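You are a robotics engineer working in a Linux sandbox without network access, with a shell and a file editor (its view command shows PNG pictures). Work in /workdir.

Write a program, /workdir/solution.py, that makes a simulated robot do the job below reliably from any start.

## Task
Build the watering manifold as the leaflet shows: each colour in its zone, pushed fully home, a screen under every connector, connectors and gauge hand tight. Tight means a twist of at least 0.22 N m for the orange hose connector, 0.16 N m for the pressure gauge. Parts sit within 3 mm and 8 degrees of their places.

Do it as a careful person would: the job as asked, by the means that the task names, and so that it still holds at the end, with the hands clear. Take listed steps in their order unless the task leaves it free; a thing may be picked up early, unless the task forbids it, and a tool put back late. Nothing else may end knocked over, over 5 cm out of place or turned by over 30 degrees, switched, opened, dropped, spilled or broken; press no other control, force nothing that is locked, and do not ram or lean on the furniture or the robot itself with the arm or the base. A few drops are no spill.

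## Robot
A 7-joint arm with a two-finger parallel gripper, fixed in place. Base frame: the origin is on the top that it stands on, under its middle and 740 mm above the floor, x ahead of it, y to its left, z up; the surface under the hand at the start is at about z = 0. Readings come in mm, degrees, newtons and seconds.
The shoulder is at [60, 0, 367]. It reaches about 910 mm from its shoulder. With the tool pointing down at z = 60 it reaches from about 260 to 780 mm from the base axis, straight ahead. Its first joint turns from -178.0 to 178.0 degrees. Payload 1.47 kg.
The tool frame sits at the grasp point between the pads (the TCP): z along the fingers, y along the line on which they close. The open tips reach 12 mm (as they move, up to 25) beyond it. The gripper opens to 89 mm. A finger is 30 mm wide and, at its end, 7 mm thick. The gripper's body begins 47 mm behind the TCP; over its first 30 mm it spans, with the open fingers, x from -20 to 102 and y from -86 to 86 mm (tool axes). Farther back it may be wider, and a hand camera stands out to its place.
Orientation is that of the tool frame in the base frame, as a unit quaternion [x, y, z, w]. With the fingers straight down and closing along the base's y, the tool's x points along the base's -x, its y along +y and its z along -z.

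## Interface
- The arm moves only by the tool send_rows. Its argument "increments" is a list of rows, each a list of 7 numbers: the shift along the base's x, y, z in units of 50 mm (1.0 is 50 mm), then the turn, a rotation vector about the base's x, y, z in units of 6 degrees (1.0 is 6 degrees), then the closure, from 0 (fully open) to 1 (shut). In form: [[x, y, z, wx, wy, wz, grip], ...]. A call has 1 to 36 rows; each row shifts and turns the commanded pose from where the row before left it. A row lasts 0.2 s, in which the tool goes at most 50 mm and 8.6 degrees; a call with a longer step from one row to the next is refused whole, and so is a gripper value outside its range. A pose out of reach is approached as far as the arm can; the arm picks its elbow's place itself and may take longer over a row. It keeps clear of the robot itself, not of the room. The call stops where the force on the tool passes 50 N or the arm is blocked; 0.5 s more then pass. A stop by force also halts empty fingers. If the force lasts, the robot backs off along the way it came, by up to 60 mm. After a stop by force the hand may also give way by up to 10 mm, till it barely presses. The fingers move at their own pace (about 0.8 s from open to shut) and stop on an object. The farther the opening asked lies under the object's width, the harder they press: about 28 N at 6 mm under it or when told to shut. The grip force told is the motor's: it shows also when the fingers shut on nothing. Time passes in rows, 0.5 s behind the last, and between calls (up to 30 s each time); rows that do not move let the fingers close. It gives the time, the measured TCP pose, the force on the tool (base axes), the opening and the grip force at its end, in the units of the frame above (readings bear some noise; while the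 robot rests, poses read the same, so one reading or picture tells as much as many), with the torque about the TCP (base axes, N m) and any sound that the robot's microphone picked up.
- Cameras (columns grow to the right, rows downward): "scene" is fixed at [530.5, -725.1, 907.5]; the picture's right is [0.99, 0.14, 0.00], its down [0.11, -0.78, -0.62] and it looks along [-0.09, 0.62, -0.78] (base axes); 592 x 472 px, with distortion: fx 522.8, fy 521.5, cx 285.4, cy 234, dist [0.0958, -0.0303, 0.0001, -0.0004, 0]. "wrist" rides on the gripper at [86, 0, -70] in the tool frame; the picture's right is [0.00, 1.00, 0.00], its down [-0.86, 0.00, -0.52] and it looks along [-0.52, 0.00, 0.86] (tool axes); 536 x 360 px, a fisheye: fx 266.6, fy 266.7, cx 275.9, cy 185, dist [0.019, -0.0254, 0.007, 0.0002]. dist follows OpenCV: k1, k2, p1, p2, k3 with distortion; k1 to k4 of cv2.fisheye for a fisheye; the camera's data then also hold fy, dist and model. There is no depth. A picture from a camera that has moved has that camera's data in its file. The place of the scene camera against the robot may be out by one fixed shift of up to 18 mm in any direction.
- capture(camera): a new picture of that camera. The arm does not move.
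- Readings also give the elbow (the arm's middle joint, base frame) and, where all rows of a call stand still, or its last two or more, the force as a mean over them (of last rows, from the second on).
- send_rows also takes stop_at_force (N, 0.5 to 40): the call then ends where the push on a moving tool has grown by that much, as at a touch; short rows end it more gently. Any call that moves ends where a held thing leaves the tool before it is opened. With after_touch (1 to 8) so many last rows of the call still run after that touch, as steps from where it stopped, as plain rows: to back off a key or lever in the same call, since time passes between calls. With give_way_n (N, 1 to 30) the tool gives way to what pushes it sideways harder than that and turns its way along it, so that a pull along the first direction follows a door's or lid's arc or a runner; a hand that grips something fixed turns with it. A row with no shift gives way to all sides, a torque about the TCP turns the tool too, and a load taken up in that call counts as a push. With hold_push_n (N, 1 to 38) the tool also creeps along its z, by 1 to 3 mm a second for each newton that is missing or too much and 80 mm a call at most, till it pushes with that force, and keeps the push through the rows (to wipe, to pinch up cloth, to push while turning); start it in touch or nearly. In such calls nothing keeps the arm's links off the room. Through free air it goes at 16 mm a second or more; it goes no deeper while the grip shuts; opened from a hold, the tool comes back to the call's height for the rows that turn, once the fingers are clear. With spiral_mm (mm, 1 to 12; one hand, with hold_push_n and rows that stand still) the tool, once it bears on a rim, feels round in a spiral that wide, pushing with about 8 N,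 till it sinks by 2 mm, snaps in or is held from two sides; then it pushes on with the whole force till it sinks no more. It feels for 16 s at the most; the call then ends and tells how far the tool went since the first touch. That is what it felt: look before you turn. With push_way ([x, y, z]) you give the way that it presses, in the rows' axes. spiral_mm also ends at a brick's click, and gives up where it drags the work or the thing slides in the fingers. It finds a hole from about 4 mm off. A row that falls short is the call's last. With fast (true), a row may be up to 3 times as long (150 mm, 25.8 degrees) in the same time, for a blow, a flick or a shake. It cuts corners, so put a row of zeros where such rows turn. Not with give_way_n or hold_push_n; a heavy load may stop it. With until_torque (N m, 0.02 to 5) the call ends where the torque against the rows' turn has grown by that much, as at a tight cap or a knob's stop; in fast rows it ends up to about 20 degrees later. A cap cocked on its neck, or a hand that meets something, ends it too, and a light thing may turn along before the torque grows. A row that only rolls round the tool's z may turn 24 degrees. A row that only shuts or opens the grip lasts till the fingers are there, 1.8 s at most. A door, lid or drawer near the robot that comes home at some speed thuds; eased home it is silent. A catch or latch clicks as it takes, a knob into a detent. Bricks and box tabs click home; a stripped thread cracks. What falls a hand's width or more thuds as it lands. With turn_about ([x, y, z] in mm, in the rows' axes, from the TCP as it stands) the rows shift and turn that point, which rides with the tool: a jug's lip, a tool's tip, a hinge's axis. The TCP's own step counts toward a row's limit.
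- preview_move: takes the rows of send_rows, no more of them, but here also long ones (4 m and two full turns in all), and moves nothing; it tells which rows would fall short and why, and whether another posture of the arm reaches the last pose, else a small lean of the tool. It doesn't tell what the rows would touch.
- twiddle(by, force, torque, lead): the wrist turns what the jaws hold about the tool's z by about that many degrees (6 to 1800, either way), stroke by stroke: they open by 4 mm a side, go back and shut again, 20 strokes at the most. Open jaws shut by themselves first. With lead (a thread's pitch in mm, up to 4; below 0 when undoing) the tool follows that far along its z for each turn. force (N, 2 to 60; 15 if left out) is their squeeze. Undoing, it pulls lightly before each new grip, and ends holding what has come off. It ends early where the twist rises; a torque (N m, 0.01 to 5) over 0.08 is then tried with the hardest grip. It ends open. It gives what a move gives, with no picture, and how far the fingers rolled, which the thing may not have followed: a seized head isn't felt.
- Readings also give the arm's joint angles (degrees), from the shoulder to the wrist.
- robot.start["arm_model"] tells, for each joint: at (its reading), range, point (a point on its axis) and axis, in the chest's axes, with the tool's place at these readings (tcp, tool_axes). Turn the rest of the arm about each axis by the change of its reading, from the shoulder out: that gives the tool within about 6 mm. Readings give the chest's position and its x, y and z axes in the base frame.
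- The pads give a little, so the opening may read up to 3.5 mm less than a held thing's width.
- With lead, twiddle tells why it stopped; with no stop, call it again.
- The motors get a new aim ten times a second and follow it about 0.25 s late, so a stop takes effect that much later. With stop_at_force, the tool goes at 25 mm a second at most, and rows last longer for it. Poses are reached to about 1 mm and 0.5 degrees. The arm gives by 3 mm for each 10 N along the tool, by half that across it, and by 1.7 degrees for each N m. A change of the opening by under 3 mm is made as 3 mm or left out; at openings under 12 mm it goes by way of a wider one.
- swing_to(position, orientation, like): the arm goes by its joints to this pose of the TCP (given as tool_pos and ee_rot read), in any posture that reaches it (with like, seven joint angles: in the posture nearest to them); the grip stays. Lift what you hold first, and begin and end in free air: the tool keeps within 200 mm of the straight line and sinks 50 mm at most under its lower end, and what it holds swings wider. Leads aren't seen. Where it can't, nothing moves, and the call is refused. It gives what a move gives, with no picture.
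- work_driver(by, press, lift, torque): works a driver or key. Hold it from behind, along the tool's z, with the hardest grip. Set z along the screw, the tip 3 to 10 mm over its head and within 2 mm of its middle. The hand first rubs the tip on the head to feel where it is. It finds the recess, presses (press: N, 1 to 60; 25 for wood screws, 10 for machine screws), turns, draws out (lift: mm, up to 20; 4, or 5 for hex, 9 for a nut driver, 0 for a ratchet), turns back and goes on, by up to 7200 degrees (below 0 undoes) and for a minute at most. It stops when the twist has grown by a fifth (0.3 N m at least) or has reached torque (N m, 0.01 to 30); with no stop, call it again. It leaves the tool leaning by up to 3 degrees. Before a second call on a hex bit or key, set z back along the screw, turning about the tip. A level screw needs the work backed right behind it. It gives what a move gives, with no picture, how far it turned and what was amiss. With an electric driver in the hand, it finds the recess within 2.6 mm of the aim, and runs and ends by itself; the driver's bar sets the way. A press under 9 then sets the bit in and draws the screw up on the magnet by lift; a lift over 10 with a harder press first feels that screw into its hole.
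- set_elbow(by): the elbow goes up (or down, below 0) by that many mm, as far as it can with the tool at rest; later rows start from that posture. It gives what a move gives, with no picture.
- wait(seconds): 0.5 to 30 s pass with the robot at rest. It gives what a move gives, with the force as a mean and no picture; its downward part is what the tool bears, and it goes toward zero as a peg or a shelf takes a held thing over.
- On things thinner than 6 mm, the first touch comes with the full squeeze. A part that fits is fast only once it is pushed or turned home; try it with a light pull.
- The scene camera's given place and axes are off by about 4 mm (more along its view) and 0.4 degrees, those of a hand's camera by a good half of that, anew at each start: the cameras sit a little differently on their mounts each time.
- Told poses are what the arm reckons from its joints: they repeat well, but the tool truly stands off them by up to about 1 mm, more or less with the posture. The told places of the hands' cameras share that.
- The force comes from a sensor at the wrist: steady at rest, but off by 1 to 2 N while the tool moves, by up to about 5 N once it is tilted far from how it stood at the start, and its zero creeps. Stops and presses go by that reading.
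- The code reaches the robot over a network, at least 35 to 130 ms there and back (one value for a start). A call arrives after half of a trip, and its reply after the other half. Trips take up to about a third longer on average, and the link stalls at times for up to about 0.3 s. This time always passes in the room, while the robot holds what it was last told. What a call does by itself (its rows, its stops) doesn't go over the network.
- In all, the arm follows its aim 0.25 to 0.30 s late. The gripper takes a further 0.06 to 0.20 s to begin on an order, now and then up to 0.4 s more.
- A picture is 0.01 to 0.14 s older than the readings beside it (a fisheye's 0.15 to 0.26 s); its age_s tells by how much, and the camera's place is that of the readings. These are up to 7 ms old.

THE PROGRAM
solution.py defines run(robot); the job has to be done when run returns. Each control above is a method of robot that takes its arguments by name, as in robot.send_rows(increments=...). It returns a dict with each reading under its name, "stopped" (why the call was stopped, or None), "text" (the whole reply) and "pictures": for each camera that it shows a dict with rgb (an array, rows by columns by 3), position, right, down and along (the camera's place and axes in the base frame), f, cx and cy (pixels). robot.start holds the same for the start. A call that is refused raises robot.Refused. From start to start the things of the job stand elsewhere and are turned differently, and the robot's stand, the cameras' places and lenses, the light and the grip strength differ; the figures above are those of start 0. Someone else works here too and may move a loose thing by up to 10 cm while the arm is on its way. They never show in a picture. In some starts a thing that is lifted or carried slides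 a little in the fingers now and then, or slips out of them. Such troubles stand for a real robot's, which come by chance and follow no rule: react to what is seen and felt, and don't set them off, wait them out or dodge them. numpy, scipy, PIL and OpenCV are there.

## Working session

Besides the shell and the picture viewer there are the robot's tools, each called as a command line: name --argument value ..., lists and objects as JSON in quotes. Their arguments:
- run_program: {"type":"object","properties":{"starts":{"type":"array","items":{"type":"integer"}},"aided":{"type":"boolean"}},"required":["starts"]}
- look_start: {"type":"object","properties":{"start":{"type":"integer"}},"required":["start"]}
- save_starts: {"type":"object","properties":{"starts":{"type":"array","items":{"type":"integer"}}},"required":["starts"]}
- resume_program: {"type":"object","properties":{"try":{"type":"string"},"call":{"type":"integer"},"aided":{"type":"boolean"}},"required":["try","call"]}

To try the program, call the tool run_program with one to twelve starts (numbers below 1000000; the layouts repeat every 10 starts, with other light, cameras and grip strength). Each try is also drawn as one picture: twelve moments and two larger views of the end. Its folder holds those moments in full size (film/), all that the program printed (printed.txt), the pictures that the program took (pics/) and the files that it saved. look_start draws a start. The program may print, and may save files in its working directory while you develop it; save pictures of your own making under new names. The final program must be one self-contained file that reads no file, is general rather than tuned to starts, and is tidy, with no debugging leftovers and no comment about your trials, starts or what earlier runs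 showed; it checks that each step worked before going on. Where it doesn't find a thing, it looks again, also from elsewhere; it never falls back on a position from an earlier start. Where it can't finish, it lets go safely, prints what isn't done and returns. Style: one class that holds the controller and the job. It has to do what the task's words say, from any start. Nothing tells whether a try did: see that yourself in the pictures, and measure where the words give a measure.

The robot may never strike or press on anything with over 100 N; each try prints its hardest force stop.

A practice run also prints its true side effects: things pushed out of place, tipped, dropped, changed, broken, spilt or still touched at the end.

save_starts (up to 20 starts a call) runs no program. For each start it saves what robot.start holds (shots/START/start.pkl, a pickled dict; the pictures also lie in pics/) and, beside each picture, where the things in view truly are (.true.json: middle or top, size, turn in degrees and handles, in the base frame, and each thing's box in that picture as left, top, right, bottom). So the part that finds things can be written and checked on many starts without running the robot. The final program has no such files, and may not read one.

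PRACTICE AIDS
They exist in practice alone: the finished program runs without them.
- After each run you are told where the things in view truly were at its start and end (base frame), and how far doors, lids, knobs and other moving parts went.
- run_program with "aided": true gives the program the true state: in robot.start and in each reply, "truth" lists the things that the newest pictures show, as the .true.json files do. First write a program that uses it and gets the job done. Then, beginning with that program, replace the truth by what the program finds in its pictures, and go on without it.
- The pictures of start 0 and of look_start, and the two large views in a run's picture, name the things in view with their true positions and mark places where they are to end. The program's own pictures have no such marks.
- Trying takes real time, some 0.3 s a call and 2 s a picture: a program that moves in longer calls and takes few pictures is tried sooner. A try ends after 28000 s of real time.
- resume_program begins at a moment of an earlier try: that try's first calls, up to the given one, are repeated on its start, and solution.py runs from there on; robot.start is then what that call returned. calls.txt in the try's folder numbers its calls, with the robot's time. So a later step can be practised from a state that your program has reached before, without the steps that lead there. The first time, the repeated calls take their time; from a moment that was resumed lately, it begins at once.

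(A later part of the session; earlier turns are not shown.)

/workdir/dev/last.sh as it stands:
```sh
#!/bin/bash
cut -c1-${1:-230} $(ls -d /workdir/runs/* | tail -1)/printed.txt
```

run_program --starts '[2]' --aided true

```text
start 2: the program ran to its end; ended at 107 s after 69 calls; force stops 0; side effects: none; picture: runs/010_start2/film.png
truly, at the start (base frame, mm): filter screen middle [570.0, 243.0, 7.0], turned 10.0 degrees; filter screen middle [363.0, 126.0, 7.0], turned -149.0 degrees; filter screen middle [407.0, -24.0, 7.0], turned -169.0 degrees; white riser middle [711.0, 258.0, 11.0], turned -162.0 degrees; red shut-off valve middle [218.0, 172.0, 14.0], turned 81.0 degrees; orange hose connector middle [460.0, -5.0, 18.0], turned -70.0 degrees; grey riser middle [587.0, 323.0, 11.0], turned -55.0 degrees; blue shut-off valve middle [346.0, -20.0, 14.0], turned 1.0 degrees; orange hose connector middle [675.0, 72.0, 18.0], turned 149.0 degrees; purple riser middle [618.0, -6.0, 11.0], turned 94.0 degrees; green shut-off valve middle [294.0, 366.0, 14.0], turned 180.0 degrees; orange hose connector middle [459.0, 296.0, 18.0], turned 144.0 degrees; pressure gauge middle [317.0, 270.0, 20.0], turned 60.0 degrees; plywood screen holder middle [460.0, 183.0, 11.0], turned 180.0 degrees; manifold leaflet middle [460.0, -166.0, 131.0], turned -180.0 degrees
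truly, at the end (base frame, mm): filter screen middle [570.0, 243.0, 7.0], turned 10.0 degrees; filter screen middle [363.0, 126.0, 7.0], turned -149.0 degrees; filter screen middle [407.0, -24.0, 7.0], turned -169.0 degrees; white riser middle [711.0, 258.0, 11.0], turned -162.0 degrees; red shut-off valve middle [218.0, 172.0, 14.0], turned 81.0 degrees; orange hose connector middle [460.0, -5.0, 18.0], turned -70.0 degrees; grey riser middle [645.0, 293.0, 11.0], turned -58.0 degrees; blue shut-off valve middle [346.0, -20.0, 14.0], turned 1.0 degrees; orange hose connector middle [675.0, 72.0, 18.0], turned 149.0 degrees; purple riser middle [618.0, -6.0, 11.0], turned 94.0 degrees; green shut-off valve middle [294.0, 366.0, 14.0], turned 180.0 degrees; orange hose connector middle [459.0, 296.0, 18.0], turned 144.0 degrees; pressure gauge middle [317.0, 270.0, 20.0], turned 60.0 degrees; plywood screen holder middle [460.0, 183.0, 11.0], turned 180.0 degrees; manifold leaflet middle [460.0, -166.0, 131.0], turned -180.0 degrees; yellow tube middle [805.0, 98.0, 3.0]
go 0.5 1 [ 17.   8.  -8. 148.   2.  25. -82.] err [-1.  0.  1. -0. -0.  0. -0.]
rim 69.9 t 6.5 [435.3, 63.2, 94.3] F [-0.2, -0.1, 0.3] T [0.01, -0.04, 0.0] gap 0.0 22.1 [] STOP
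port 69.8 t 11.6 [348.3, 62.9, 94.2] F [-0.4, 0.0, 0.5] T [0.01, -0.05, 0.01] gap 0.0 21.8 [] STOP
go 1.8 0 [ -12.   73.   66.   85.  -69.   69. -150.] err [ 1. -2. -3. -0.  3. -2. -1.]
   truth grey riser [634.0, 301.0, 11.0] 118.0 90 [-7.0, 30.0]
at t 20.2 [586.9, 322.8, 24.6] F [-0.4, 0.0, 0.1] T [-0.01, -0.05, 0.0] gap 49.6 0.0 [] 
shut t 21.9 [586.8, 322.9, 24.5] F [-0.1, 0.0, 0.2] T [-0.01, 0.0, 0.0] gap 0.0 22.8 [] 
go 3.5 7 [ 66.  67. -34.  93. -33.  92. 141.] err [-0. -0.  0.  0. -1. -0.  0.]
over t 34.6 [500.5, 76.8, 112.2] F [-0.3, -0.1, 0.0] T [0.0, 0.0, 0.03] gap 0.0 22.7 [] 
   truth grey riser [645.0, 293.0, 11.0] -58.0 90 [-3.0, 26.0]
touch depth 21.2 t 41.3 [500.2, 76.9, 85.0] F [-0.6, -0.4, 0.8] T [0.05, 0.02, 0.07] gap 0.0 22.7 [] STOP
   truth grey riser [645.0, 293.0, 11.0] -58.0 90 [-3.0, 26.0]
hold 8 t 44.0 [500.2, 76.9, 85.0] F [-2.5, 0.2, 6.1] T [0.1, 0.06, 0.04] gap 0.0 23.1 [] 
   truth grey riser [645.0, 293.0, 11.0] -58.0 90 [-3.0, 26.0]
hold 15 t 46.6 [500.3, 76.9, 84.9] F [-6.6, 1.2, 16.4] T [0.12, 0.12, 0.06] gap 0.0 22.6 [] 
   truth grey riser [645.0, 293.0, 11.0] -58.0 90 [-3.0, 26.0]
hold 22 t 49.3 [500.3, 76.9, 84.9] F [-9.5, 1.9, 23.9] T [0.16, 0.17, 0.05] gap 0.0 22.8 [] 
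   truth grey riser [645.0, 293.0, 11.0] -58.0 90 [-3.0, 26.0]
pulled 7 t 59.7 [500.1, 76.6, 96.1] F [-0.6, -0.2, 0.2] T [0.03, 0.01, 0.07] gap 0.0 22.7 [] 
   truth grey riser [645.0, 293.0, 11.0] -58.0 90 [-3.0, 26.0]
down t 63.1 [500.3, 75.4, 84.9] F [-0.9, -0.3, 1.0] T [0.04, 0.01, 0.08] gap 0.0 23.0 [] STOP
go 0.6 3 [ 13.   8.  -5. 133.   1.  39.  97.] err [-0. -0.  0. -0. -0.  0.  0.]
top 96.0 t 79.3 [500.4, 63.1, 120.4] F [-0.2, -0.1, 0.1] T [0.02, -0.01, 0.01] gap 0.0 22.5 [] 
top 69.9 t 82.9 [500.2, 63.2, 94.3] F [-17.5, -2.5, 36.9] T [-0.03, 0.38, 0.02] gap 0.0 21.9 [] 
   truth grey riser [645.0, 293.0, 11.0] -58.0 90 [-3.0, 26.0]
pulled 7 t 98.1 [500.6, 62.8, 147.2] F [-0.2, -0.2, -0.4] T [0.04, -0.02, 0.0] gap 0.0 19.9 [] 
   truth grey riser [645.0, 293.0, 11.0] -58.0 90 [-3.0, 26.0]
```

```bash
cd /workdir; dev/last.sh 250 | head -22
```

```text
go 0.5 1 [ 17.   8.  -8. 148.   2.  25. -82.] err [-1.  0.  1. -0. -0.  0. -0.]
rim 69.9 t 6.5 [435.3, 63.2, 94.3] F [-0.2, -0.1, 0.3] T [0.01, -0.04, 0.0] gap 0.0 22.1 [] STOP
port 69.8 t 11.6 [348.3, 62.9, 94.2] F [-0.4, 0.0, 0.5] T [0.01, -0.05, 0.01] gap 0.0 21.8 [] STOP
go 1.8 0 [ -12.   73.   66.   85.  -69.   69. -150.] err [ 1. -2. -3. -0.  3. -2. -1.]
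   truth grey riser [634.0, 301.0, 11.0] 118.0 90 [-7.0, 30.0]
at t 20.2 [586.9, 322.8, 24.6] F [-0.4, 0.0, 0.1] T [-0.01, -0.05, 0.0] gap 49.6 0.0 [] 
shut t 21.9 [586.8, 322.9, 24.5] F [-0.1, 0.0, 0.2] T [-0.01, 0.0, 0.0] gap 0.0 22.8 [] 
go 3.5 7 [ 66.  67. -34.  93. -33.  92. 141.] err [-0. -0.  0.  0. -1. -0.  0.]
over t 34.6 [500.5, 76.8, 112.2] F [-0.3, -0.1, 0.0] T [0.0, 0.0, 0.03] gap 0.0 22.7 [] 
   truth grey riser [645.0, 293.0, 11.0] -58.0 90 [-3.0, 26.0]
touch depth 21.2 t 41.3 [500.2, 76.9, 85.0] F [-0.6, -0.4, 0.8] T [0.05, 0.02, 0.07] gap 0.0 22.7 [] STOP
   truth grey riser [645.0, 293.0, 11.0] -58.0 90 [-3.0, 26.0]
hold 8 t 44.0 [500.2, 76.9, 85.0] F [-2.5, 0.2, 6.1] T [0.1, 0.06, 0.04] gap 0.0 23.1 [] 
   truth grey riser [645.0, 293.0, 11.0] -58.0 90 [-3.0, 26.0]
hold 15 t 46.6 [500.3, 76.9, 84.9] F [-6.6, 1.2, 16.4] T [0.12, 0.12, 0.06] gap 0.0 22.6 [] 
   truth grey riser [645.0, 293.0, 11.0] -58.0 90 [-3.0, 26.0]
hold 22 t 49.3 [500.3, 76.9, 84.9] F [-9.5, 1.9, 23.9] T [0.16, 0.17, 0.05] gap 0.0 22.8 [] 
   truth grey riser [645.0, 293.0, 11.0] -58.0 90 [-3.0, 26.0]
pulled 7 t 59.7 [500.1, 76.6, 96.1] F [-0.6, -0.2, 0.2] T [0.03, 0.01, 0.07] gap 0.0 22.7 [] 
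   truth grey riser [645.0, 293.0, 11.0] -58.0 90 [-3.0, 26.0]
down t 63.1 [500.3, 75.4, 84.9] F [-0.9, -0.3, 1.0] T [0.04, 0.01, 0.08] gap 0.0 23.0 [] STOP
go 0.6 3 [ 13.   8.  -5. 133.   1.  39.  97.] err [-0. -0.  0. -0. -0.  0.  0.]
```

```bash
cd /workdir && ls -la . src dev runs && cat src/00_head.py src/10_arm.py
```

```text
.:
total 60
drwxr-xr-x  9 agent agent  4096 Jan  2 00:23 .
drwxr-xr-x 22 root  root   4096 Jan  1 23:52 ..
drwxr-xr-x  2 agent agent  4096 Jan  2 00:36 dev
drwxr-xr-x  2 agent agent  4096 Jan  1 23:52 pics
drwxr-xr-x 11 agent agent  4096 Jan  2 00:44 runs
drwxr-xr-x 22 agent agent  4096 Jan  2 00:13 shots
-rw-r--r--  1 agent agent 22770 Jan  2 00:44 solution.py
drwxr-xr-x  2 agent agent  4096 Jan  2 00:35 src
drwxr-xr-x  3 agent agent  4096 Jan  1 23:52 start0
drwxr-xr-x  2 agent agent  4096 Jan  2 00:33 v

dev:
total 64
drwxr-xr-x 2 agent agent 4096 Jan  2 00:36 .
drwxr-xr-x 9 agent agent 4096 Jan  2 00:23 ..
-rw-r--r-- 1 agent agent 2112 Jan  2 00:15 base0.py
-rw-r--r-- 1 agent agent 1704 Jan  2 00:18 geo.py
-rw-r--r-- 1 agent agent  632 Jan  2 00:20 kin0.py
-rwxr-xr-x 1 agent agent   77 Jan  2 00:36 last.sh
-rw-r--r-- 1 agent agent  309 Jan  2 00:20 m1.py
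-rw-r--r-- 1 agent agent  848 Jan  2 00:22 m2.py
-rw-r--r-- 1 agent agent  673 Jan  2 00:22 m3.py
-rw-r--r-- 1 agent agent  632 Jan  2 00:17 mont.py
-rw-r--r-- 1 agent agent 1576 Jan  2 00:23 t1.py
-rw-r--r-- 1 agent agent 3145 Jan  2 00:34 t2.py
-rw-r--r-- 1 agent agent  776 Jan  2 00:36 t3.py
-rw-r--r-- 1 agent agent 2139 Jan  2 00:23 x_carve.py
-rw-r--r-- 1 agent agent 3154 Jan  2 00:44 x_common.py
-rw-r--r-- 1 agent agent 1563 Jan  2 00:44 x_r.py

runs:
total 44
drwxr-xr-x 11 agent agent 4096 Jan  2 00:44 .
drwxr-xr-x  9 agent agent 4096 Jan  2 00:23 ..
drwxr-xr-x  3 agent agent 4096 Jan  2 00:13 002_start1
drwxr-xr-x  4 agent agent 4096 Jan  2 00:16 003_start2
drwxr-xr-x  4 agent agent 4096 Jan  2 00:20 004_start2
drwxr-xr-x  4 agent agent 4096 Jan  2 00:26 005_start3
drwxr-xr-x  4 agent agent 4096 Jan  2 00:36 006_start2
drwxr-xr-x  4 agent agent 4096 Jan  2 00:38 007_start2
drwxr-xr-x  4 agent agent 4096 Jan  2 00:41 008_start2
drwxr-xr-x  4 agent agent 4096 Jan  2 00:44 009_start2
drwxr-xr-x  4 agent agent 4096 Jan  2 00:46 010_start2

src:
total 32
drwxr-xr-x 2 agent agent 4096 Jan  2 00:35 .
drwxr-xr-x 9 agent agent 4096 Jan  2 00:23 ..
-rw-r--r-- 1 agent agent 1561 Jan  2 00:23 00_head.py
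-rw-r--r-- 1 agent agent 7381 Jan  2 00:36 10_arm.py
-rw-r--r-- 1 agent agent 9111 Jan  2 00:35 20_move.py
"""Builds the three-zone watering manifold: gauge and risers, valves, screens, connectors.

Lengths are in mm and angles in degrees. A pose is a 4 x 4 matrix in the base frame.
A part's own z axis runs from its lower end to its upper end, as it is to be fitted.
The manifold's frame lies on the table under its middle: x from zone 1 to the gauge,
y away from the labels, z up.
"""
import cv2
import numpy as np
from scipy.optimize import least_squares
from scipy.sparse.csgraph import dijkstra
from scipy.spatial.transform import Rotation

X, Y, Z = np.eye(3)


def unit(v):
    v = np.asarray(v, float)
    return v / np.maximum(np.linalg.norm(v, axis=-1, keepdims=True), 1e-9)


def shift(x=0.0, y=0.0, z=0.0):
    pose = np.eye(4)
    pose[:3, 3] = x, y, z
    return pose


def turn(axis, degrees=1.0):
    pose = np.eye(4)
    pose[:3, :3] = Rotation.from_rotvec(np.asarray(axis, float) * degrees, degrees=True).as_matrix()
    return pose


def apply(pose, points):
    return np.asarray(points, float) @ pose[:3, :3].T + pose[:3, 3]


def inverse(pose):
    return np.linalg.inv(pose)


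def angle(a, b):
    return np.degrees(np.arccos(np.clip(np.sum(unit(a) * unit(b), axis=-1), -1, 1)))


def heading(v):
    return np.degrees(np.arctan2(v[1], v[0]))


def hand(place, azimuth, lean=0.0):
    """Tool pose at a place: fingers down, or leaning to point along the azimuth, the camera behind them."""
    return shift(*place) @ turn(Z, azimuth) @ turn(Y, 180 - lean)


class Setback(Exception):
    """A step did not work out; it may be tried again."""


class Builder:
    """The controller and the job."""

    FULL_GAP = 88.8
    # Balls that enclose the arm's links with all joints at zero: link, centre from the chest, radius.
    ARM_BALLS = [(1, 60, 0, -90, 60), (1, 60, 0, -10, 62),
                 (2, 60, 70, 10, 65), (2, 60, 65, 100, 65), (2, 60, 30, 180, 70), (3, 80, 5, 260, 65),
                 (4, 112, 20, 293, 60), (4, 112, -70, 293, 62), (4, 45, -70, 365, 65), (4, 35, 0, 385, 58),
                 (4, 35, 0, 445, 54), (5, 35, -5, 495, 52), (5, 35, -60, 565, 42), (5, 35, -48, 635, 52),
                 (5, 35, 15, 635, 52), (6, -41, 0, 632, 52), (6, -41, 0, 685, 46)]
    # The same for the gripper's body and its camera, in the tool frame.
    HAND_BALLS = [(0, 0, -170, 46), (0, -12, -135, 41), (0, 12, -135, 41), (2, -22, -100, 37), (2, 22, -100, 37),
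                  (4, -32, -66, 26), (4, 0, -66, 26), (4, 32, -66, 26), (-36, 0, -88, 24), (-36, 0, -104, 24),
                  (92, 0, -76, 24), (66, 0, -96, 13), (48, 0, -110, 13)]

    # ---------------------------------------------------------------- the arm's geometry

    def learn_arm(self):
        """Takes the joints' axes, and the tool's pose, back to where all joints read zero."""
        model = self.robot.start["arm_model"]
        chest = shift(*self.robot.start["chest position"])
        points, axes = apply(chest, model["point"]), unit(model["axis"])
        tool = shift(*apply(chest, model["tcp"]))
        tool[:3, :3] = Rotation.from_matrix(np.array(model["tool_axes"]).T).as_matrix()
        for j in range(6, -1, -1):
            undo = shift(*points[j]) @ turn(axes[j], -model["at"][j]) @ shift(*-points[j])
            points[j:], axes[j:], tool = apply(undo, points[j:]), axes[j:] @ undo[:3, :3].T, undo @ tool
        self.joint_points, self.joint_axes, self.tool_at_zero = points, axes, tool
        self.low, self.high = np.array(model["range"], float).T
        balls = np.array(self.ARM_BALLS, float)
        self.ball_link, self.ball_radius = balls[:, 0].astype(int) - 1, balls[:, 4]
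        self.ball_centre = apply(chest, balls[:, 1:4])

    def links(self, joints):
        """For postures (n, 7): how each link has moved (n, 7, 4, 4), and the tool's poses."""
        a = np.radians(joints)[:, :, None, None]
        cross = np.cross(np.eye(3), self.joint_axes[:, None, :])
        moves = np.zeros((len(joints), 7, 4, 4))
        moves[..., :3, :3] = np.eye(3) + np.sin(a) * cross + (1 - np.cos(a)) * (cross @ cross)
        moves[..., :3, 3] = self.joint_points - (moves[..., :3, :3] @ self.joint_points[..., None])[..., 0]
        moves[..., 3, 3] = 1
        for j in range(1, 7):
            moves[:, j] = moves[:, j - 1] @ moves[:, j]
        return moves, moves[:, 6] @ self.tool_at_zero

    def jacobian(self, moves, tools):
        """The tool's shift (in units of 300 mm) and turn for a turn of each joint."""
        axes = (moves[..., :3, :3] @ self.joint_axes[..., None])[..., 0]
        points = (moves[..., :3, :3] @ self.joint_points[..., None])[..., 0] + moves[..., :3, 3]
        return np.concatenate([np.cross(axes, tools[:, None, :3, 3] - points) / 300, axes], 2).transpose(0, 2, 1)

    def solve(self, poses, seeds, steps=40, settle=True):
        """Postures near the seeds that reach the poses, and which of them do."""
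        joints = np.array(seeds, float)
        middle, half = (self.low + self.high) / 2, (self.high - self.low) / 2
        for step in range(steps + 1):
            moves, tools = self.links(joints)
            error = np.hstack([(poses[:, :3, 3] - tools[:, :3, 3]) / 300,
                               Rotation.from_matrix(poses[:, :3, :3] @ tools[:, :3, :3].transpose(0, 2, 1)).as_rotvec()])
            if step == steps:
                return joints, np.abs(error).max(1) < 1e-3
            jac = self.jacobian(moves, tools)
            drift = -0.25 * ((joints - middle) / half) ** 7 * (settle and step < steps - 6)
            error = error / np.maximum(1, 2 * np.linalg.norm(error, axis=1, keepdims=True))
            wanted = error[..., None] - jac @ drift[..., None]
            change = jac.transpose(0, 2, 1) @ np.linalg.solve(jac @ jac.transpose(0, 2, 1) + 1e-3 * np.eye(6), wanted)
            change = np.degrees(change[..., 0] + drift)
            change /= np.maximum(1, np.abs(change).max(1, keepdims=True) / 30)
            joints = np.clip(joints + change, self.low + 2, self.high - 2)

    @staticmethod
    def tip(gap):
        """How far the fingertips reach beyond the TCP at an opening."""
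        return np.sqrt(55 ** 2 - (gap / 2 - 9) ** 2) - 29.9

    def finger_balls(self, gap):
        """Balls that fill the two fingers and their knuckles, in the tool frame."""
        tip, side = self.tip(gap), gap / 2
        balls = [(x, side + r, tip - back, r) for back, r in ((3.5, 3.5), (11, 4), (20, 4.5), (30, 5.5))
                 for x in np.linspace(r - 15, 15 - r, 4)]
        balls += [(x, side + out, tip - back, 11) for out, back in ((14, 44), (27, 60)) for x in (-5, 5)]
        balls += [(0, (side + 61) / 2 + 8, (tip - 152) / 2, 16)]
        balls = np.array(balls, float)
        return np.vstack([balls, balls * [1, -1, 1, 1]])

    @staticmethod
    def solid(pose, half, radius=0.0):
        """A box about a pose, widened by a radius around its z axis: so also a cylinder."""
        return np.r_[inverse(pose)[:3].ravel(), half, radius]

    @staticmethod
    def distance(centres, radii, solids):
        """Least distance of sets of balls (n, m, 3) from the solids, for each set."""
        nearest = np.full(len(centres), 1e3)
        flat = centres.reshape(-1, 3).astype(np.float32)
        for solid in np.asarray(solids, np.float32):
            place = solid[:12].reshape(3, 4)
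            out = np.abs(place[:, :3] @ flat.T + place[:, 3:]) - solid[12:15, None]
            wide = np.hypot(np.maximum(out[0], 0), np.maximum(out[1], 0)) + np.minimum(np.maximum(out[0], out[1]), 0)
            wide -= solid[15]
            gaps = np.hypot(np.maximum(wide, 0), np.maximum(out[2], 0)) + np.minimum(np.maximum(wide, out[2]), 0)
            nearest = np.minimum(nearest, (gaps.reshape(centres.shape[:2]) - radii).min(1))
        return nearest

    def hand_room(self, poses, balls, solids):
        """Least distance from the solids of balls that ride with the tool, at each pose."""
        centres = balls[:, :3] @ poses[:, :3, :3].transpose(0, 2, 1) + poses[:, None, :3, 3]
        return self.distance(centres, balls[:, 3], solids)

    def arm_room(self, joints, solids):
        """Least distance of the arm from the solids and from itself, in each posture."""
        moves, tools = self.links(joints)
        moves = moves[:, self.ball_link]
        arm = (moves[..., :3, :3] @ self.ball_centre[..., None])[..., 0] + moves[..., :3, 3]
        room = self.distance(arm[:, 3:], self.ball_radius[3:], solids)
        body = np.array(self.HAND_BALLS + [(0, -50, -30, 30), (0, 50, -30, 30)], float)
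        centres = body[:, :3] @ tools[:, :3, :3].transpose(0, 2, 1) + tools[:, None, :3, 3]
        for far, radii, near in ((centres, body[:, 3], slice(0, 12)), (arm[:, 12:], self.ball_radius[12:], slice(0, 5))):
            apart = np.linalg.norm(far[:, :, None] - arm[:, None, near], axis=3) - radii[:, None] - self.ball_radius[near]
            room = np.minimum(room, apart.min((1, 2)) + 10)
        return room
```

```bash
cd /workdir && cat src/20_move.py dev/x_common.py dev/x_r.py dev/geo.py dev/mont.py dev/last.sh
```

```text
    # ---------------------------------------------------------------- moving

    def note(self, reply):
        """Keeps the readings of a reply."""
        self.reply = reply
        self.pose = shift(*reply["tool_pos"])
        self.pose[:3, :3] = Rotation.from_quat(reply["ee_rot"]).as_matrix()
        self.joints = np.array(reply["joint angles"], float)
        self.force = np.array(reply["contact_force"], float)
        self.gap = reply["finger_gap"]
        return reply

    def send(self, rows, **options):
        """Sends rows of (shift in mm, turn in degrees); tells why they were stopped, if they were."""
        rows = np.asarray(rows, float).reshape(-1, 6)
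        for first in range(0, len(rows), 36):
            part = rows[first:first + 36]
            increments = [[*(row[:3] / 50).tolist(), *(row[3:] / 6).tolist(), self.closure] for row in part]
            reply = self.note(self.robot.send_rows(increments=increments, **options))
            for row in part:
                place = self.aim[:3, 3] + row[:3]
                self.aim = turn(row[3:]) @ self.aim
                self.aim[:3, 3] = place
            if reply["stopped"] or options.keys() - {"stop_at_force"} or np.abs(self.aim - self.pose).max() > 4:
                self.aim = self.pose.copy()
            if reply["stopped"]:
                return reply["stopped"]
        return None

    @staticmethod
    def between(start, end):
        """The shift and turn from one pose to another."""
        spin = Rotation.from_matrix(end[:3, :3] @ start[:3, :3].T).as_rotvec(degrees=True)
        return np.r_[end[:3, 3] - start[:3, 3], spin]

    def line(self, *poses, step=35.0, **options):
        """Straight moves through the poses."""
        rows, last = [], self.aim
        for pose in poses:
            change = self.between(last, pose)
            count = int(max(np.linalg.norm(change[:3]) / step, np.linalg.norm(change[3:]) / min(7.5, step))) + 1
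            rows += [change / count] * count
            last = pose
        return self.send(rows, **options)

    def glide(self, *poses, step=35.0):
        """Straight moves through free air."""
        stopped = self.line(*poses, step=step)
        if stopped:
            raise Setback(stopped)

    def trim(self, pose):
        """Takes up what the arm is left short of a pose that it was sent to."""
        for _ in range(2):
            change = self.between(self.pose, pose)
            if np.linalg.norm(change[:3]) < 0.45 and np.linalg.norm(change[3:]) < 0.35:
                return
            self.send([np.clip(change, -4, 4)])

    def open_to(self, gap):
        self.closure = float(np.clip(1 - gap / self.FULL_GAP, 0, 1))
        self.send(np.zeros((2, 6)))

    def riding(self, gap=None):
        """Balls for all that rides with the tool: body, fingers and the held part."""
        balls = [self.HAND_BALLS, self.finger_balls(self.gap if gap is None else gap)]
        if self.held is not None and gap is None:
            balls.append(self.part_balls(self.held.kind, self.in_hand))
        return np.vstack(balls)

    def follow(self, joints, ways):
        """The postures (n, m, 7) that the arm goes through along ways of poses (n, m, 4, 4), and which work."""
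        track, good = [], np.ones(len(joints), bool)
        for k in range(ways.shape[1]):
            ahead, reached = self.solve(ways[:, k], joints, steps=6, settle=False)
            good &= reached & (np.abs(ahead - joints).max(1) < 25)
            joints = ahead
            track.append(joints)
        return np.stack(track, 1), good

    def strain(self, joints):
        """How awkward postures are: near the joints' limits, near a singularity, or twisted."""
        margin = np.minimum(joints - self.low, self.high - joints)
        least = np.linalg.svd(self.jacobian(*self.links(joints)), compute_uv=False)[:, -1]
        return ((np.maximum(0, 30 - margin) / 12) ** 2).sum(1) + (np.maximum(0, 0.25 - least) / 0.09) ** 2 \
            + (joints[:, 2] / 80) ** 2 + (joints[:, 4] / 130) ** 4 + (np.minimum(0, joints[:, 1] + 30) / 40) ** 2

    def choose(self, ways, costs, start=None, count=40):
        """Of ways (n, m, 4, 4) that suit the hand, the one that suits the arm best: cost, index, first posture."""
        start = self.joints if start is None else start
        solids, best = self.solids(), None
        order = np.argsort(costs)
        order = order[np.isfinite(np.asarray(costs)[order])]
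        for first in range(0, min(len(order), 12 * count), count):
            if best is not None and best[0] < costs[order[first]] + 2.5:
                break
            index = np.repeat(order[first:first + count], 12)
            wrist = ways[index, 0, :3, 3] - 250 * ways[index, 0, :3, 2] - self.joint_points[0]
            seeds = self.random.normal([0, 10, 0, 115, 0, 45, 0], [10, 20, 30, 20, 55, 45, 90], (len(index), 7))
            seeds[:, 0] += heading(wrist.T) - 0.7 * seeds[:, 2]
            seeds[::12] = start
            joints, good = self.solve(ways[index, 0], np.clip(seeds, self.low + 15, self.high - 15))
            index, joints = index[good], joints[good]
            if not len(index):
                continue
            track, good = self.follow(joints, ways[index])
            flat = track.reshape(-1, 7)
            room = self.arm_room(flat, solids).reshape(len(index), -1).min(1)
            total = np.asarray(costs)[index] + self.strain(flat).reshape(len(index), -1).max(1) \
                + (np.maximum(0, 50 - room) / 20) ** 2 + np.linalg.norm(joints - start, axis=1) / 200
            total[~good | (room < 10)] = np.inf
            k = np.argmin(total)
            if np.isfinite(total[k]) and (best is None or total[k] < best[0]):
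                best = total[k], index[k], joints[k]
        return best

    def route(self, goal):
        """Postures to swing through on the way to a goal, clear of all that is known."""
        solids, balls = self.solids(), self.riding()

        def room(joints):
            return np.minimum(self.arm_room(joints, solids), self.hand_room(self.links(joints)[1], balls, solids))

        ends = np.array([self.joints, goal])
        end_room, end_tools = room(ends), self.links(ends)[1]

        def clear(a, b):
            joints = a + np.linspace(0, 1, int(np.abs(b - a).max() / 3) + 3)[:, None] * (b - a)
            away = np.abs(joints[:, None] - ends).max(2)
            return np.all(room(joints) >= np.minimum(40, (end_room - 3 + 0.5 * away).min(1)))

        if clear(*ends):
            return [goal]
        lifted = np.array([shift(z=z) @ tool for z in (60, 130, 220) for tool in end_tools])
        lifted = self.solve(lifted, np.tile(ends, (3, 1)), steps=15)[0]
        for spread in (15, 30, 55):
            picks = self.random.integers(0, 3, (2, 70))
            mix = self.random.random((70, 1))
            nodes = mix * lifted[2 * picks[0]] + (1 - mix) * lifted[2 * picks[1] + 1]
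            nodes[20:] += self.random.normal(0, spread, (50, 7))
            nodes = np.clip(nodes, self.low + 22, self.high - 22)
            nodes = np.vstack([ends, lifted, nodes[(room(nodes) > 50) & (self.strain(nodes) < 8)]])
            cost = np.linalg.norm(nodes[:, None] - nodes, axis=2) + 30
            checked = {}
            for _ in range(400):
                length, before = dijkstra(cost, indices=1, return_predecessors=True)
                if not np.isfinite(length[0]):
                    break
                path = [0]
                while path[-1] != 1:
                    path.append(before[path[-1]])
                for a, b in zip(path, path[1:]):
                    if (a, b) not in checked:
                        checked[a, b] = checked[b, a] = clear(nodes[a], nodes[b])
                    if not checked[a, b]:
                        cost[a, b] = cost[b, a] = 0
                        break
                else:
                    return list(nodes[path[1:]])
        raise Setback("no clear way for the arm")

    def travel(self, goal):
        """Swings the arm to a posture, and plans anew if it ends up in another one."""
        for _ in range(5):
            for posture in self.route(goal):
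                start = self.joints
                pieces = int(np.abs(posture - start).max() / 110) + 1
                if not all(self.swing(start + (posture - start) * (k + 1) / pieces) for k in range(pieces)):
                    break
            else:
                return
        raise Setback("the arm does not take the planned posture")

    def swing(self, posture):
        tool = self.links(posture[None])[1][0]
        try:
            reply = self.robot.swing_to(position=tool[:3, 3].tolist(), like=posture.tolist(),
                                        orientation=Rotation.from_matrix(tool[:3, :3]).as_quat().tolist())
        except self.robot.Refused:
            return False
        self.note(reply)
        self.aim = self.pose.copy() if reply["stopped"] else tool
        if reply["stopped"]:
            raise Setback(reply["stopped"])
        return np.abs(self.joints - posture).max() < 20

    # ---- dev only
    def __init__(self, robot, M):
        self.robot=robot; self.random=np.random.default_rng(0); self.held=None
        self.learn_arm(); self.note(robot.start); self.aim=self.pose.copy(); self.M=M
        self.closure=float(np.clip(1-self.gap/self.FULL_GAP,0,1)) if robot.start['grasp_force']<5 else 1.0
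        self.extra=[self.solid(M@shift(0,-135,12),(150,45,13))]
    def solids(self):
        M=self.M; s=self.solid
        return [s(M@shift(0,0,-500),(3e3,3e3,500)),s(M@shift(0,850,0),(3e3,500,3e3)),
          s(M@shift(0,133,0)@turn(X,-26.8)@shift(0,60,148),(212,60,150)),s(M@shift(-760,150,0)@turn(X,-26.8)@shift(0,60,148),(245,60,150)),
          s(shift(0,52,85),(137,185,16)),s(shift(0,0,35),(0,0,35),135),s(shift(-90,180,500),(0,0,500),40),s(shift(60,0,170),(0,0,70),60),
          s(M@shift(0,0,6),(185,50,6)),s(M@shift(0,0,34),(175,17,34))]+self.extra
    def part_balls(self,kind,pose):
        return np.array([[*apply(pose,(0,0,z)),20] for z in (10,35,60)])
    def show(self,t=''):
        r=self.reply; print(t,'t',r['clock'],r['tool_pos'],'F',r['contact_force'],'T',r['torque'],'gap',r['finger_gap'],r['grasp_force'],[ (k,v) for k,v in r.items() if k not in STD and k!='mean force' and 'as much as' not in str(v)],'STOP' if r['stopped'] else '')
    def truth(self,name):
        r=self.robot.capture(camera='wrist')
        for t in r.get('truth',[]):
            if name in t['name']: print('   truth',t['name'],t['centre'],t['yaw'],t['tilt'],t['foot_top_z'])
    def go(self,ways,costs=None):
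        ways=np.array(ways); costs=np.zeros(len(ways)) if costs is None else np.array(costs,float)
        r=self.hand_room(ways[:,0],self.riding(),self.solids()); costs=np.where(r>3,costs,np.inf)
        c,i,q=self.choose(ways,costs); self.travel(q); print('go',round(c,1),i,q.round(),'err',(self.joints-q).round()); return i
STD={'stopped','text','clock','tool_pos','ee_rot','contact_force','torque','finger_gap','grasp_force','joint angles','elbow',"joints allow a turn about the tool's z of",'chest position','chest axes','truth','pictures'}
np.set_printoptions(precision=2, suppress=True, linewidth=200)
class P: kind='x'
def pulltest(b,name,lim=12,n=8):
    for k in range(n):
        b.send([[0,0,1.5,0,0,0],[0]*6,[0]*6])
        if b.force[2]<-lim: break
    b.show('pulled %d'%k); b.truth(name)
def side_fit(b,W,g,seat,name,opening,under=False):
    b.open_to(opening); i=b.go([[shift(z=60)@g,shift(z=30)@g,g]]); b.truth(name)
    b.glide(g); b.trim(g); b.show('at'); b.open_to(0); b.show('shut')
    b.in_hand=inverse(b.pose)@W; b.held=P
    b.glide(shift(z=90)@g)
    T=[shift(*seat)@turn(Z,a)@inverse(b.in_hand) for a in range(0,360,15)]
    T=[t for t in T if t[1,2]<0.01]
    i=b.go([[shift(z=z)@t for z in (40,10,-20)]+[shift(z=-15)@t@shift(z=-35)] for t in T]); t=T[i]
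    b.glide(shift(z=6)@t); b.trim(shift(z=6)@t); b.show('over'); b.truth(name)
    b.line(shift(z=-25)@t,step=1,stop_at_force=3); b.show('touch depth %.1f'%(t[2,3]-b.pose[2,3]))
    if t[2,3]-b.pose[2,3]<8:
        b.send(np.zeros((3,6)),hold_push_n=10,spiral_mm=4,push_way=[0,0,-1]); b.show('spiral')
    b.truth(name); return t
def run(robot):
    b=Builder(robot,shift(460,63,-2)@turn(Z,180))
    b.open_to(0)
    T=[hand([420+15,63,70+b.tip(0)],a) for a in (90,270)]
    i=b.go([[shift(z=z)@t for z in (30,0)] for t in T]); t=T[i]; b.glide(shift(z=5)@t); b.line(shift(z=-15)@t,step=1,stop_at_force=3); b.show('rim %.1f'%(b.pose[2,3]-b.tip(0)))
    b.glide(shift(z=10)@t); t=shift(x=-87)@t; b.glide(shift(z=10)@t);  b.line(shift(z=-15)@t,step=1,stop_at_force=3); b.show('port %.1f'%(b.pose[2,3]-b.tip(0))); b.glide(shift(z=60)@t)
    g=hand([587,323,-2+b.tip(27)+2],35)
    W=shift(587,323,11.35); W[:3,:3]=np.array([g[:3,2],-g[:3,1],g[:3,0]]).T; W=W@shift(z=-38)
    t=side_fit(b,W,g,(500,63,68),'grey',50)
    for f in (8,15,22):
        b.send(np.zeros((10,6)),hold_push_n=f,push_way=[0,0,-1]); b.show('hold %d'%f); b.truth('grey')
    b.send([[0,0,8,0,0,0]]); pulltest(b,'grey')
    b.line(shift(z=-25)@t,step=1,stop_at_force=3); b.show('down')
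    b.open_to(50); b.held=None; b.glide(b.aim@shift(z=-35), shift(z=70)@b.aim@shift(z=-35))
    b.open_to(0)
    T=[hand([500,63,127+b.tip(0)+5],a) for a in range(0,360,30)]
    i=b.go([[shift(z=z)@t for z in (30,0,-30)] for t in T]); t=T[i]; b.glide(t)
    b.line(shift(z=-35)@t,step=1,stop_at_force=3); b.show('top %.1f'%(b.pose[2,3]-b.tip(0)))
    b.send(np.zeros((15,6)),hold_push_n=38); b.show('top %.1f'%(b.pose[2,3]-b.tip(0))); b.truth('grey')
    b.glide(shift(z=10)@t); b.open_to(50); b.glide(shift(z=-22)@t); b.open_to(0); pulltest(b,'grey')
    b.line(shift(z=-35)@t,step=1,stop_at_force=3); b.open_to(50); b.glide(shift(z=50)@t)
import numpy as np, cv2, json
from scipy.spatial.transform import Rotation as Rot
np.set_printoptions(precision=2, suppress=True, linewidth=200)
def load(f):
    f=f.replace('.png','')
    d=json.load(open(f+'.json')); d['rgb']=cv2.imread(f+'.png')[...,::-1].copy(); return d
def axes(c): 
    M=np.array([c['right'],c['down'],c['along']],float); u,_,v=np.linalg.svd(M); return u@v
def proj(c,P):
    P=np.asarray(P,float); q=(P-np.array(c['position']))@axes(c).T; k=c['dist']
    if c['model']=='fisheye':
        r=np.hypot(q[...,0],q[...,1])+1e-9; t=np.arctan2(r,q[...,2]); t2=t*t
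        s=t*(1+t2*(k[0]+t2*(k[1]+t2*(k[2]+t2*k[3]))))/r; x=q[...,0]*s;y=q[...,1]*s
    else:
        x=q[...,0]/q[...,2];y=q[...,1]/q[...,2];r2=x*x+y*y;s=1+r2*(k[0]+r2*(k[1]+r2*k[4]))
        x,y=x*s+2*k[2]*x*y+k[3]*(r2+2*x*x),y*s+k[2]*(r2+2*y*y)+2*k[3]*x*y
    return np.stack([c['f']*x+c['cx'],c['fy']*y+c['cy']],-1)
def plane(c,o,ex,ey,xr,yr,res):
    xs=np.arange(*xr,res);ys=np.arange(*yr,res)
    P=np.array(o,float)+xs[None,:,None]*np.array(ex,float)+ys[:,None,None]*np.array(ey,float)
    uv=proj(c,P).astype(np.float32); return cv2.remap(c['rgb'],uv[...,0],uv[...,1],cv2.INTER_CUBIC)
def grid(im,xr,yr,res,step=10):
    im=im.copy()
    for x in range(int(np.ceil(xr[0]/step))*step,int(xr[1]),step):
        u=int(round((x-xr[0])/res)); im[:,u]=im[:,u]*.6+np.array([0,255,255])*.4; cv2.putText(im,str(x),(u+1,10),0,.33,(255,255,0),1)
    for y in range(int(np.ceil(yr[0]/step))*step,int(yr[1]),step):
        u=int(round((y-yr[0])/res)); im[u]=im[u]*.6+np.array([0,255,255])*.4; cv2.putText(im,str(y),(0,u+10),0,.33,(255,255,0),1)
    return im
def save(f,im): cv2.imwrite(f,np.ascontiguousarray(im[...,::-1]))
import sys,cv2,numpy as np,glob
# usage: mont.py out cols scale files...
out,cols,sc=sys.argv[1],int(sys.argv[2]),float(sys.argv[3])
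ims=[]
for f in sys.argv[4:]:
    i=cv2.imread(f); i=cv2.resize(i,None,fx=sc,fy=sc,interpolation=cv2.INTER_CUBIC if sc>1 else cv2.INTER_AREA)
    cv2.putText(i,f.split('/')[-1][:12],(3,14),0,.5,(0,255,255),1); ims.append(i)
h=max(i.shape[0] for i in ims);w=max(i.shape[1] for i in ims)
ims=[np.pad(i,((0,h-i.shape[0]),(0,w-i.shape[1]),(0,0))) for i in ims]
while len(ims)%cols: ims.append(np.zeros_like(ims[0]))
cv2.imwrite(out,np.vstack([np.hstack(ims[k:k+cols]) for k in range(0,len(ims),cols)]))
#!/bin/bash
cut -c1-${1:-230} $(ls -d /workdir/runs/* | tail -1)/printed.txt
```

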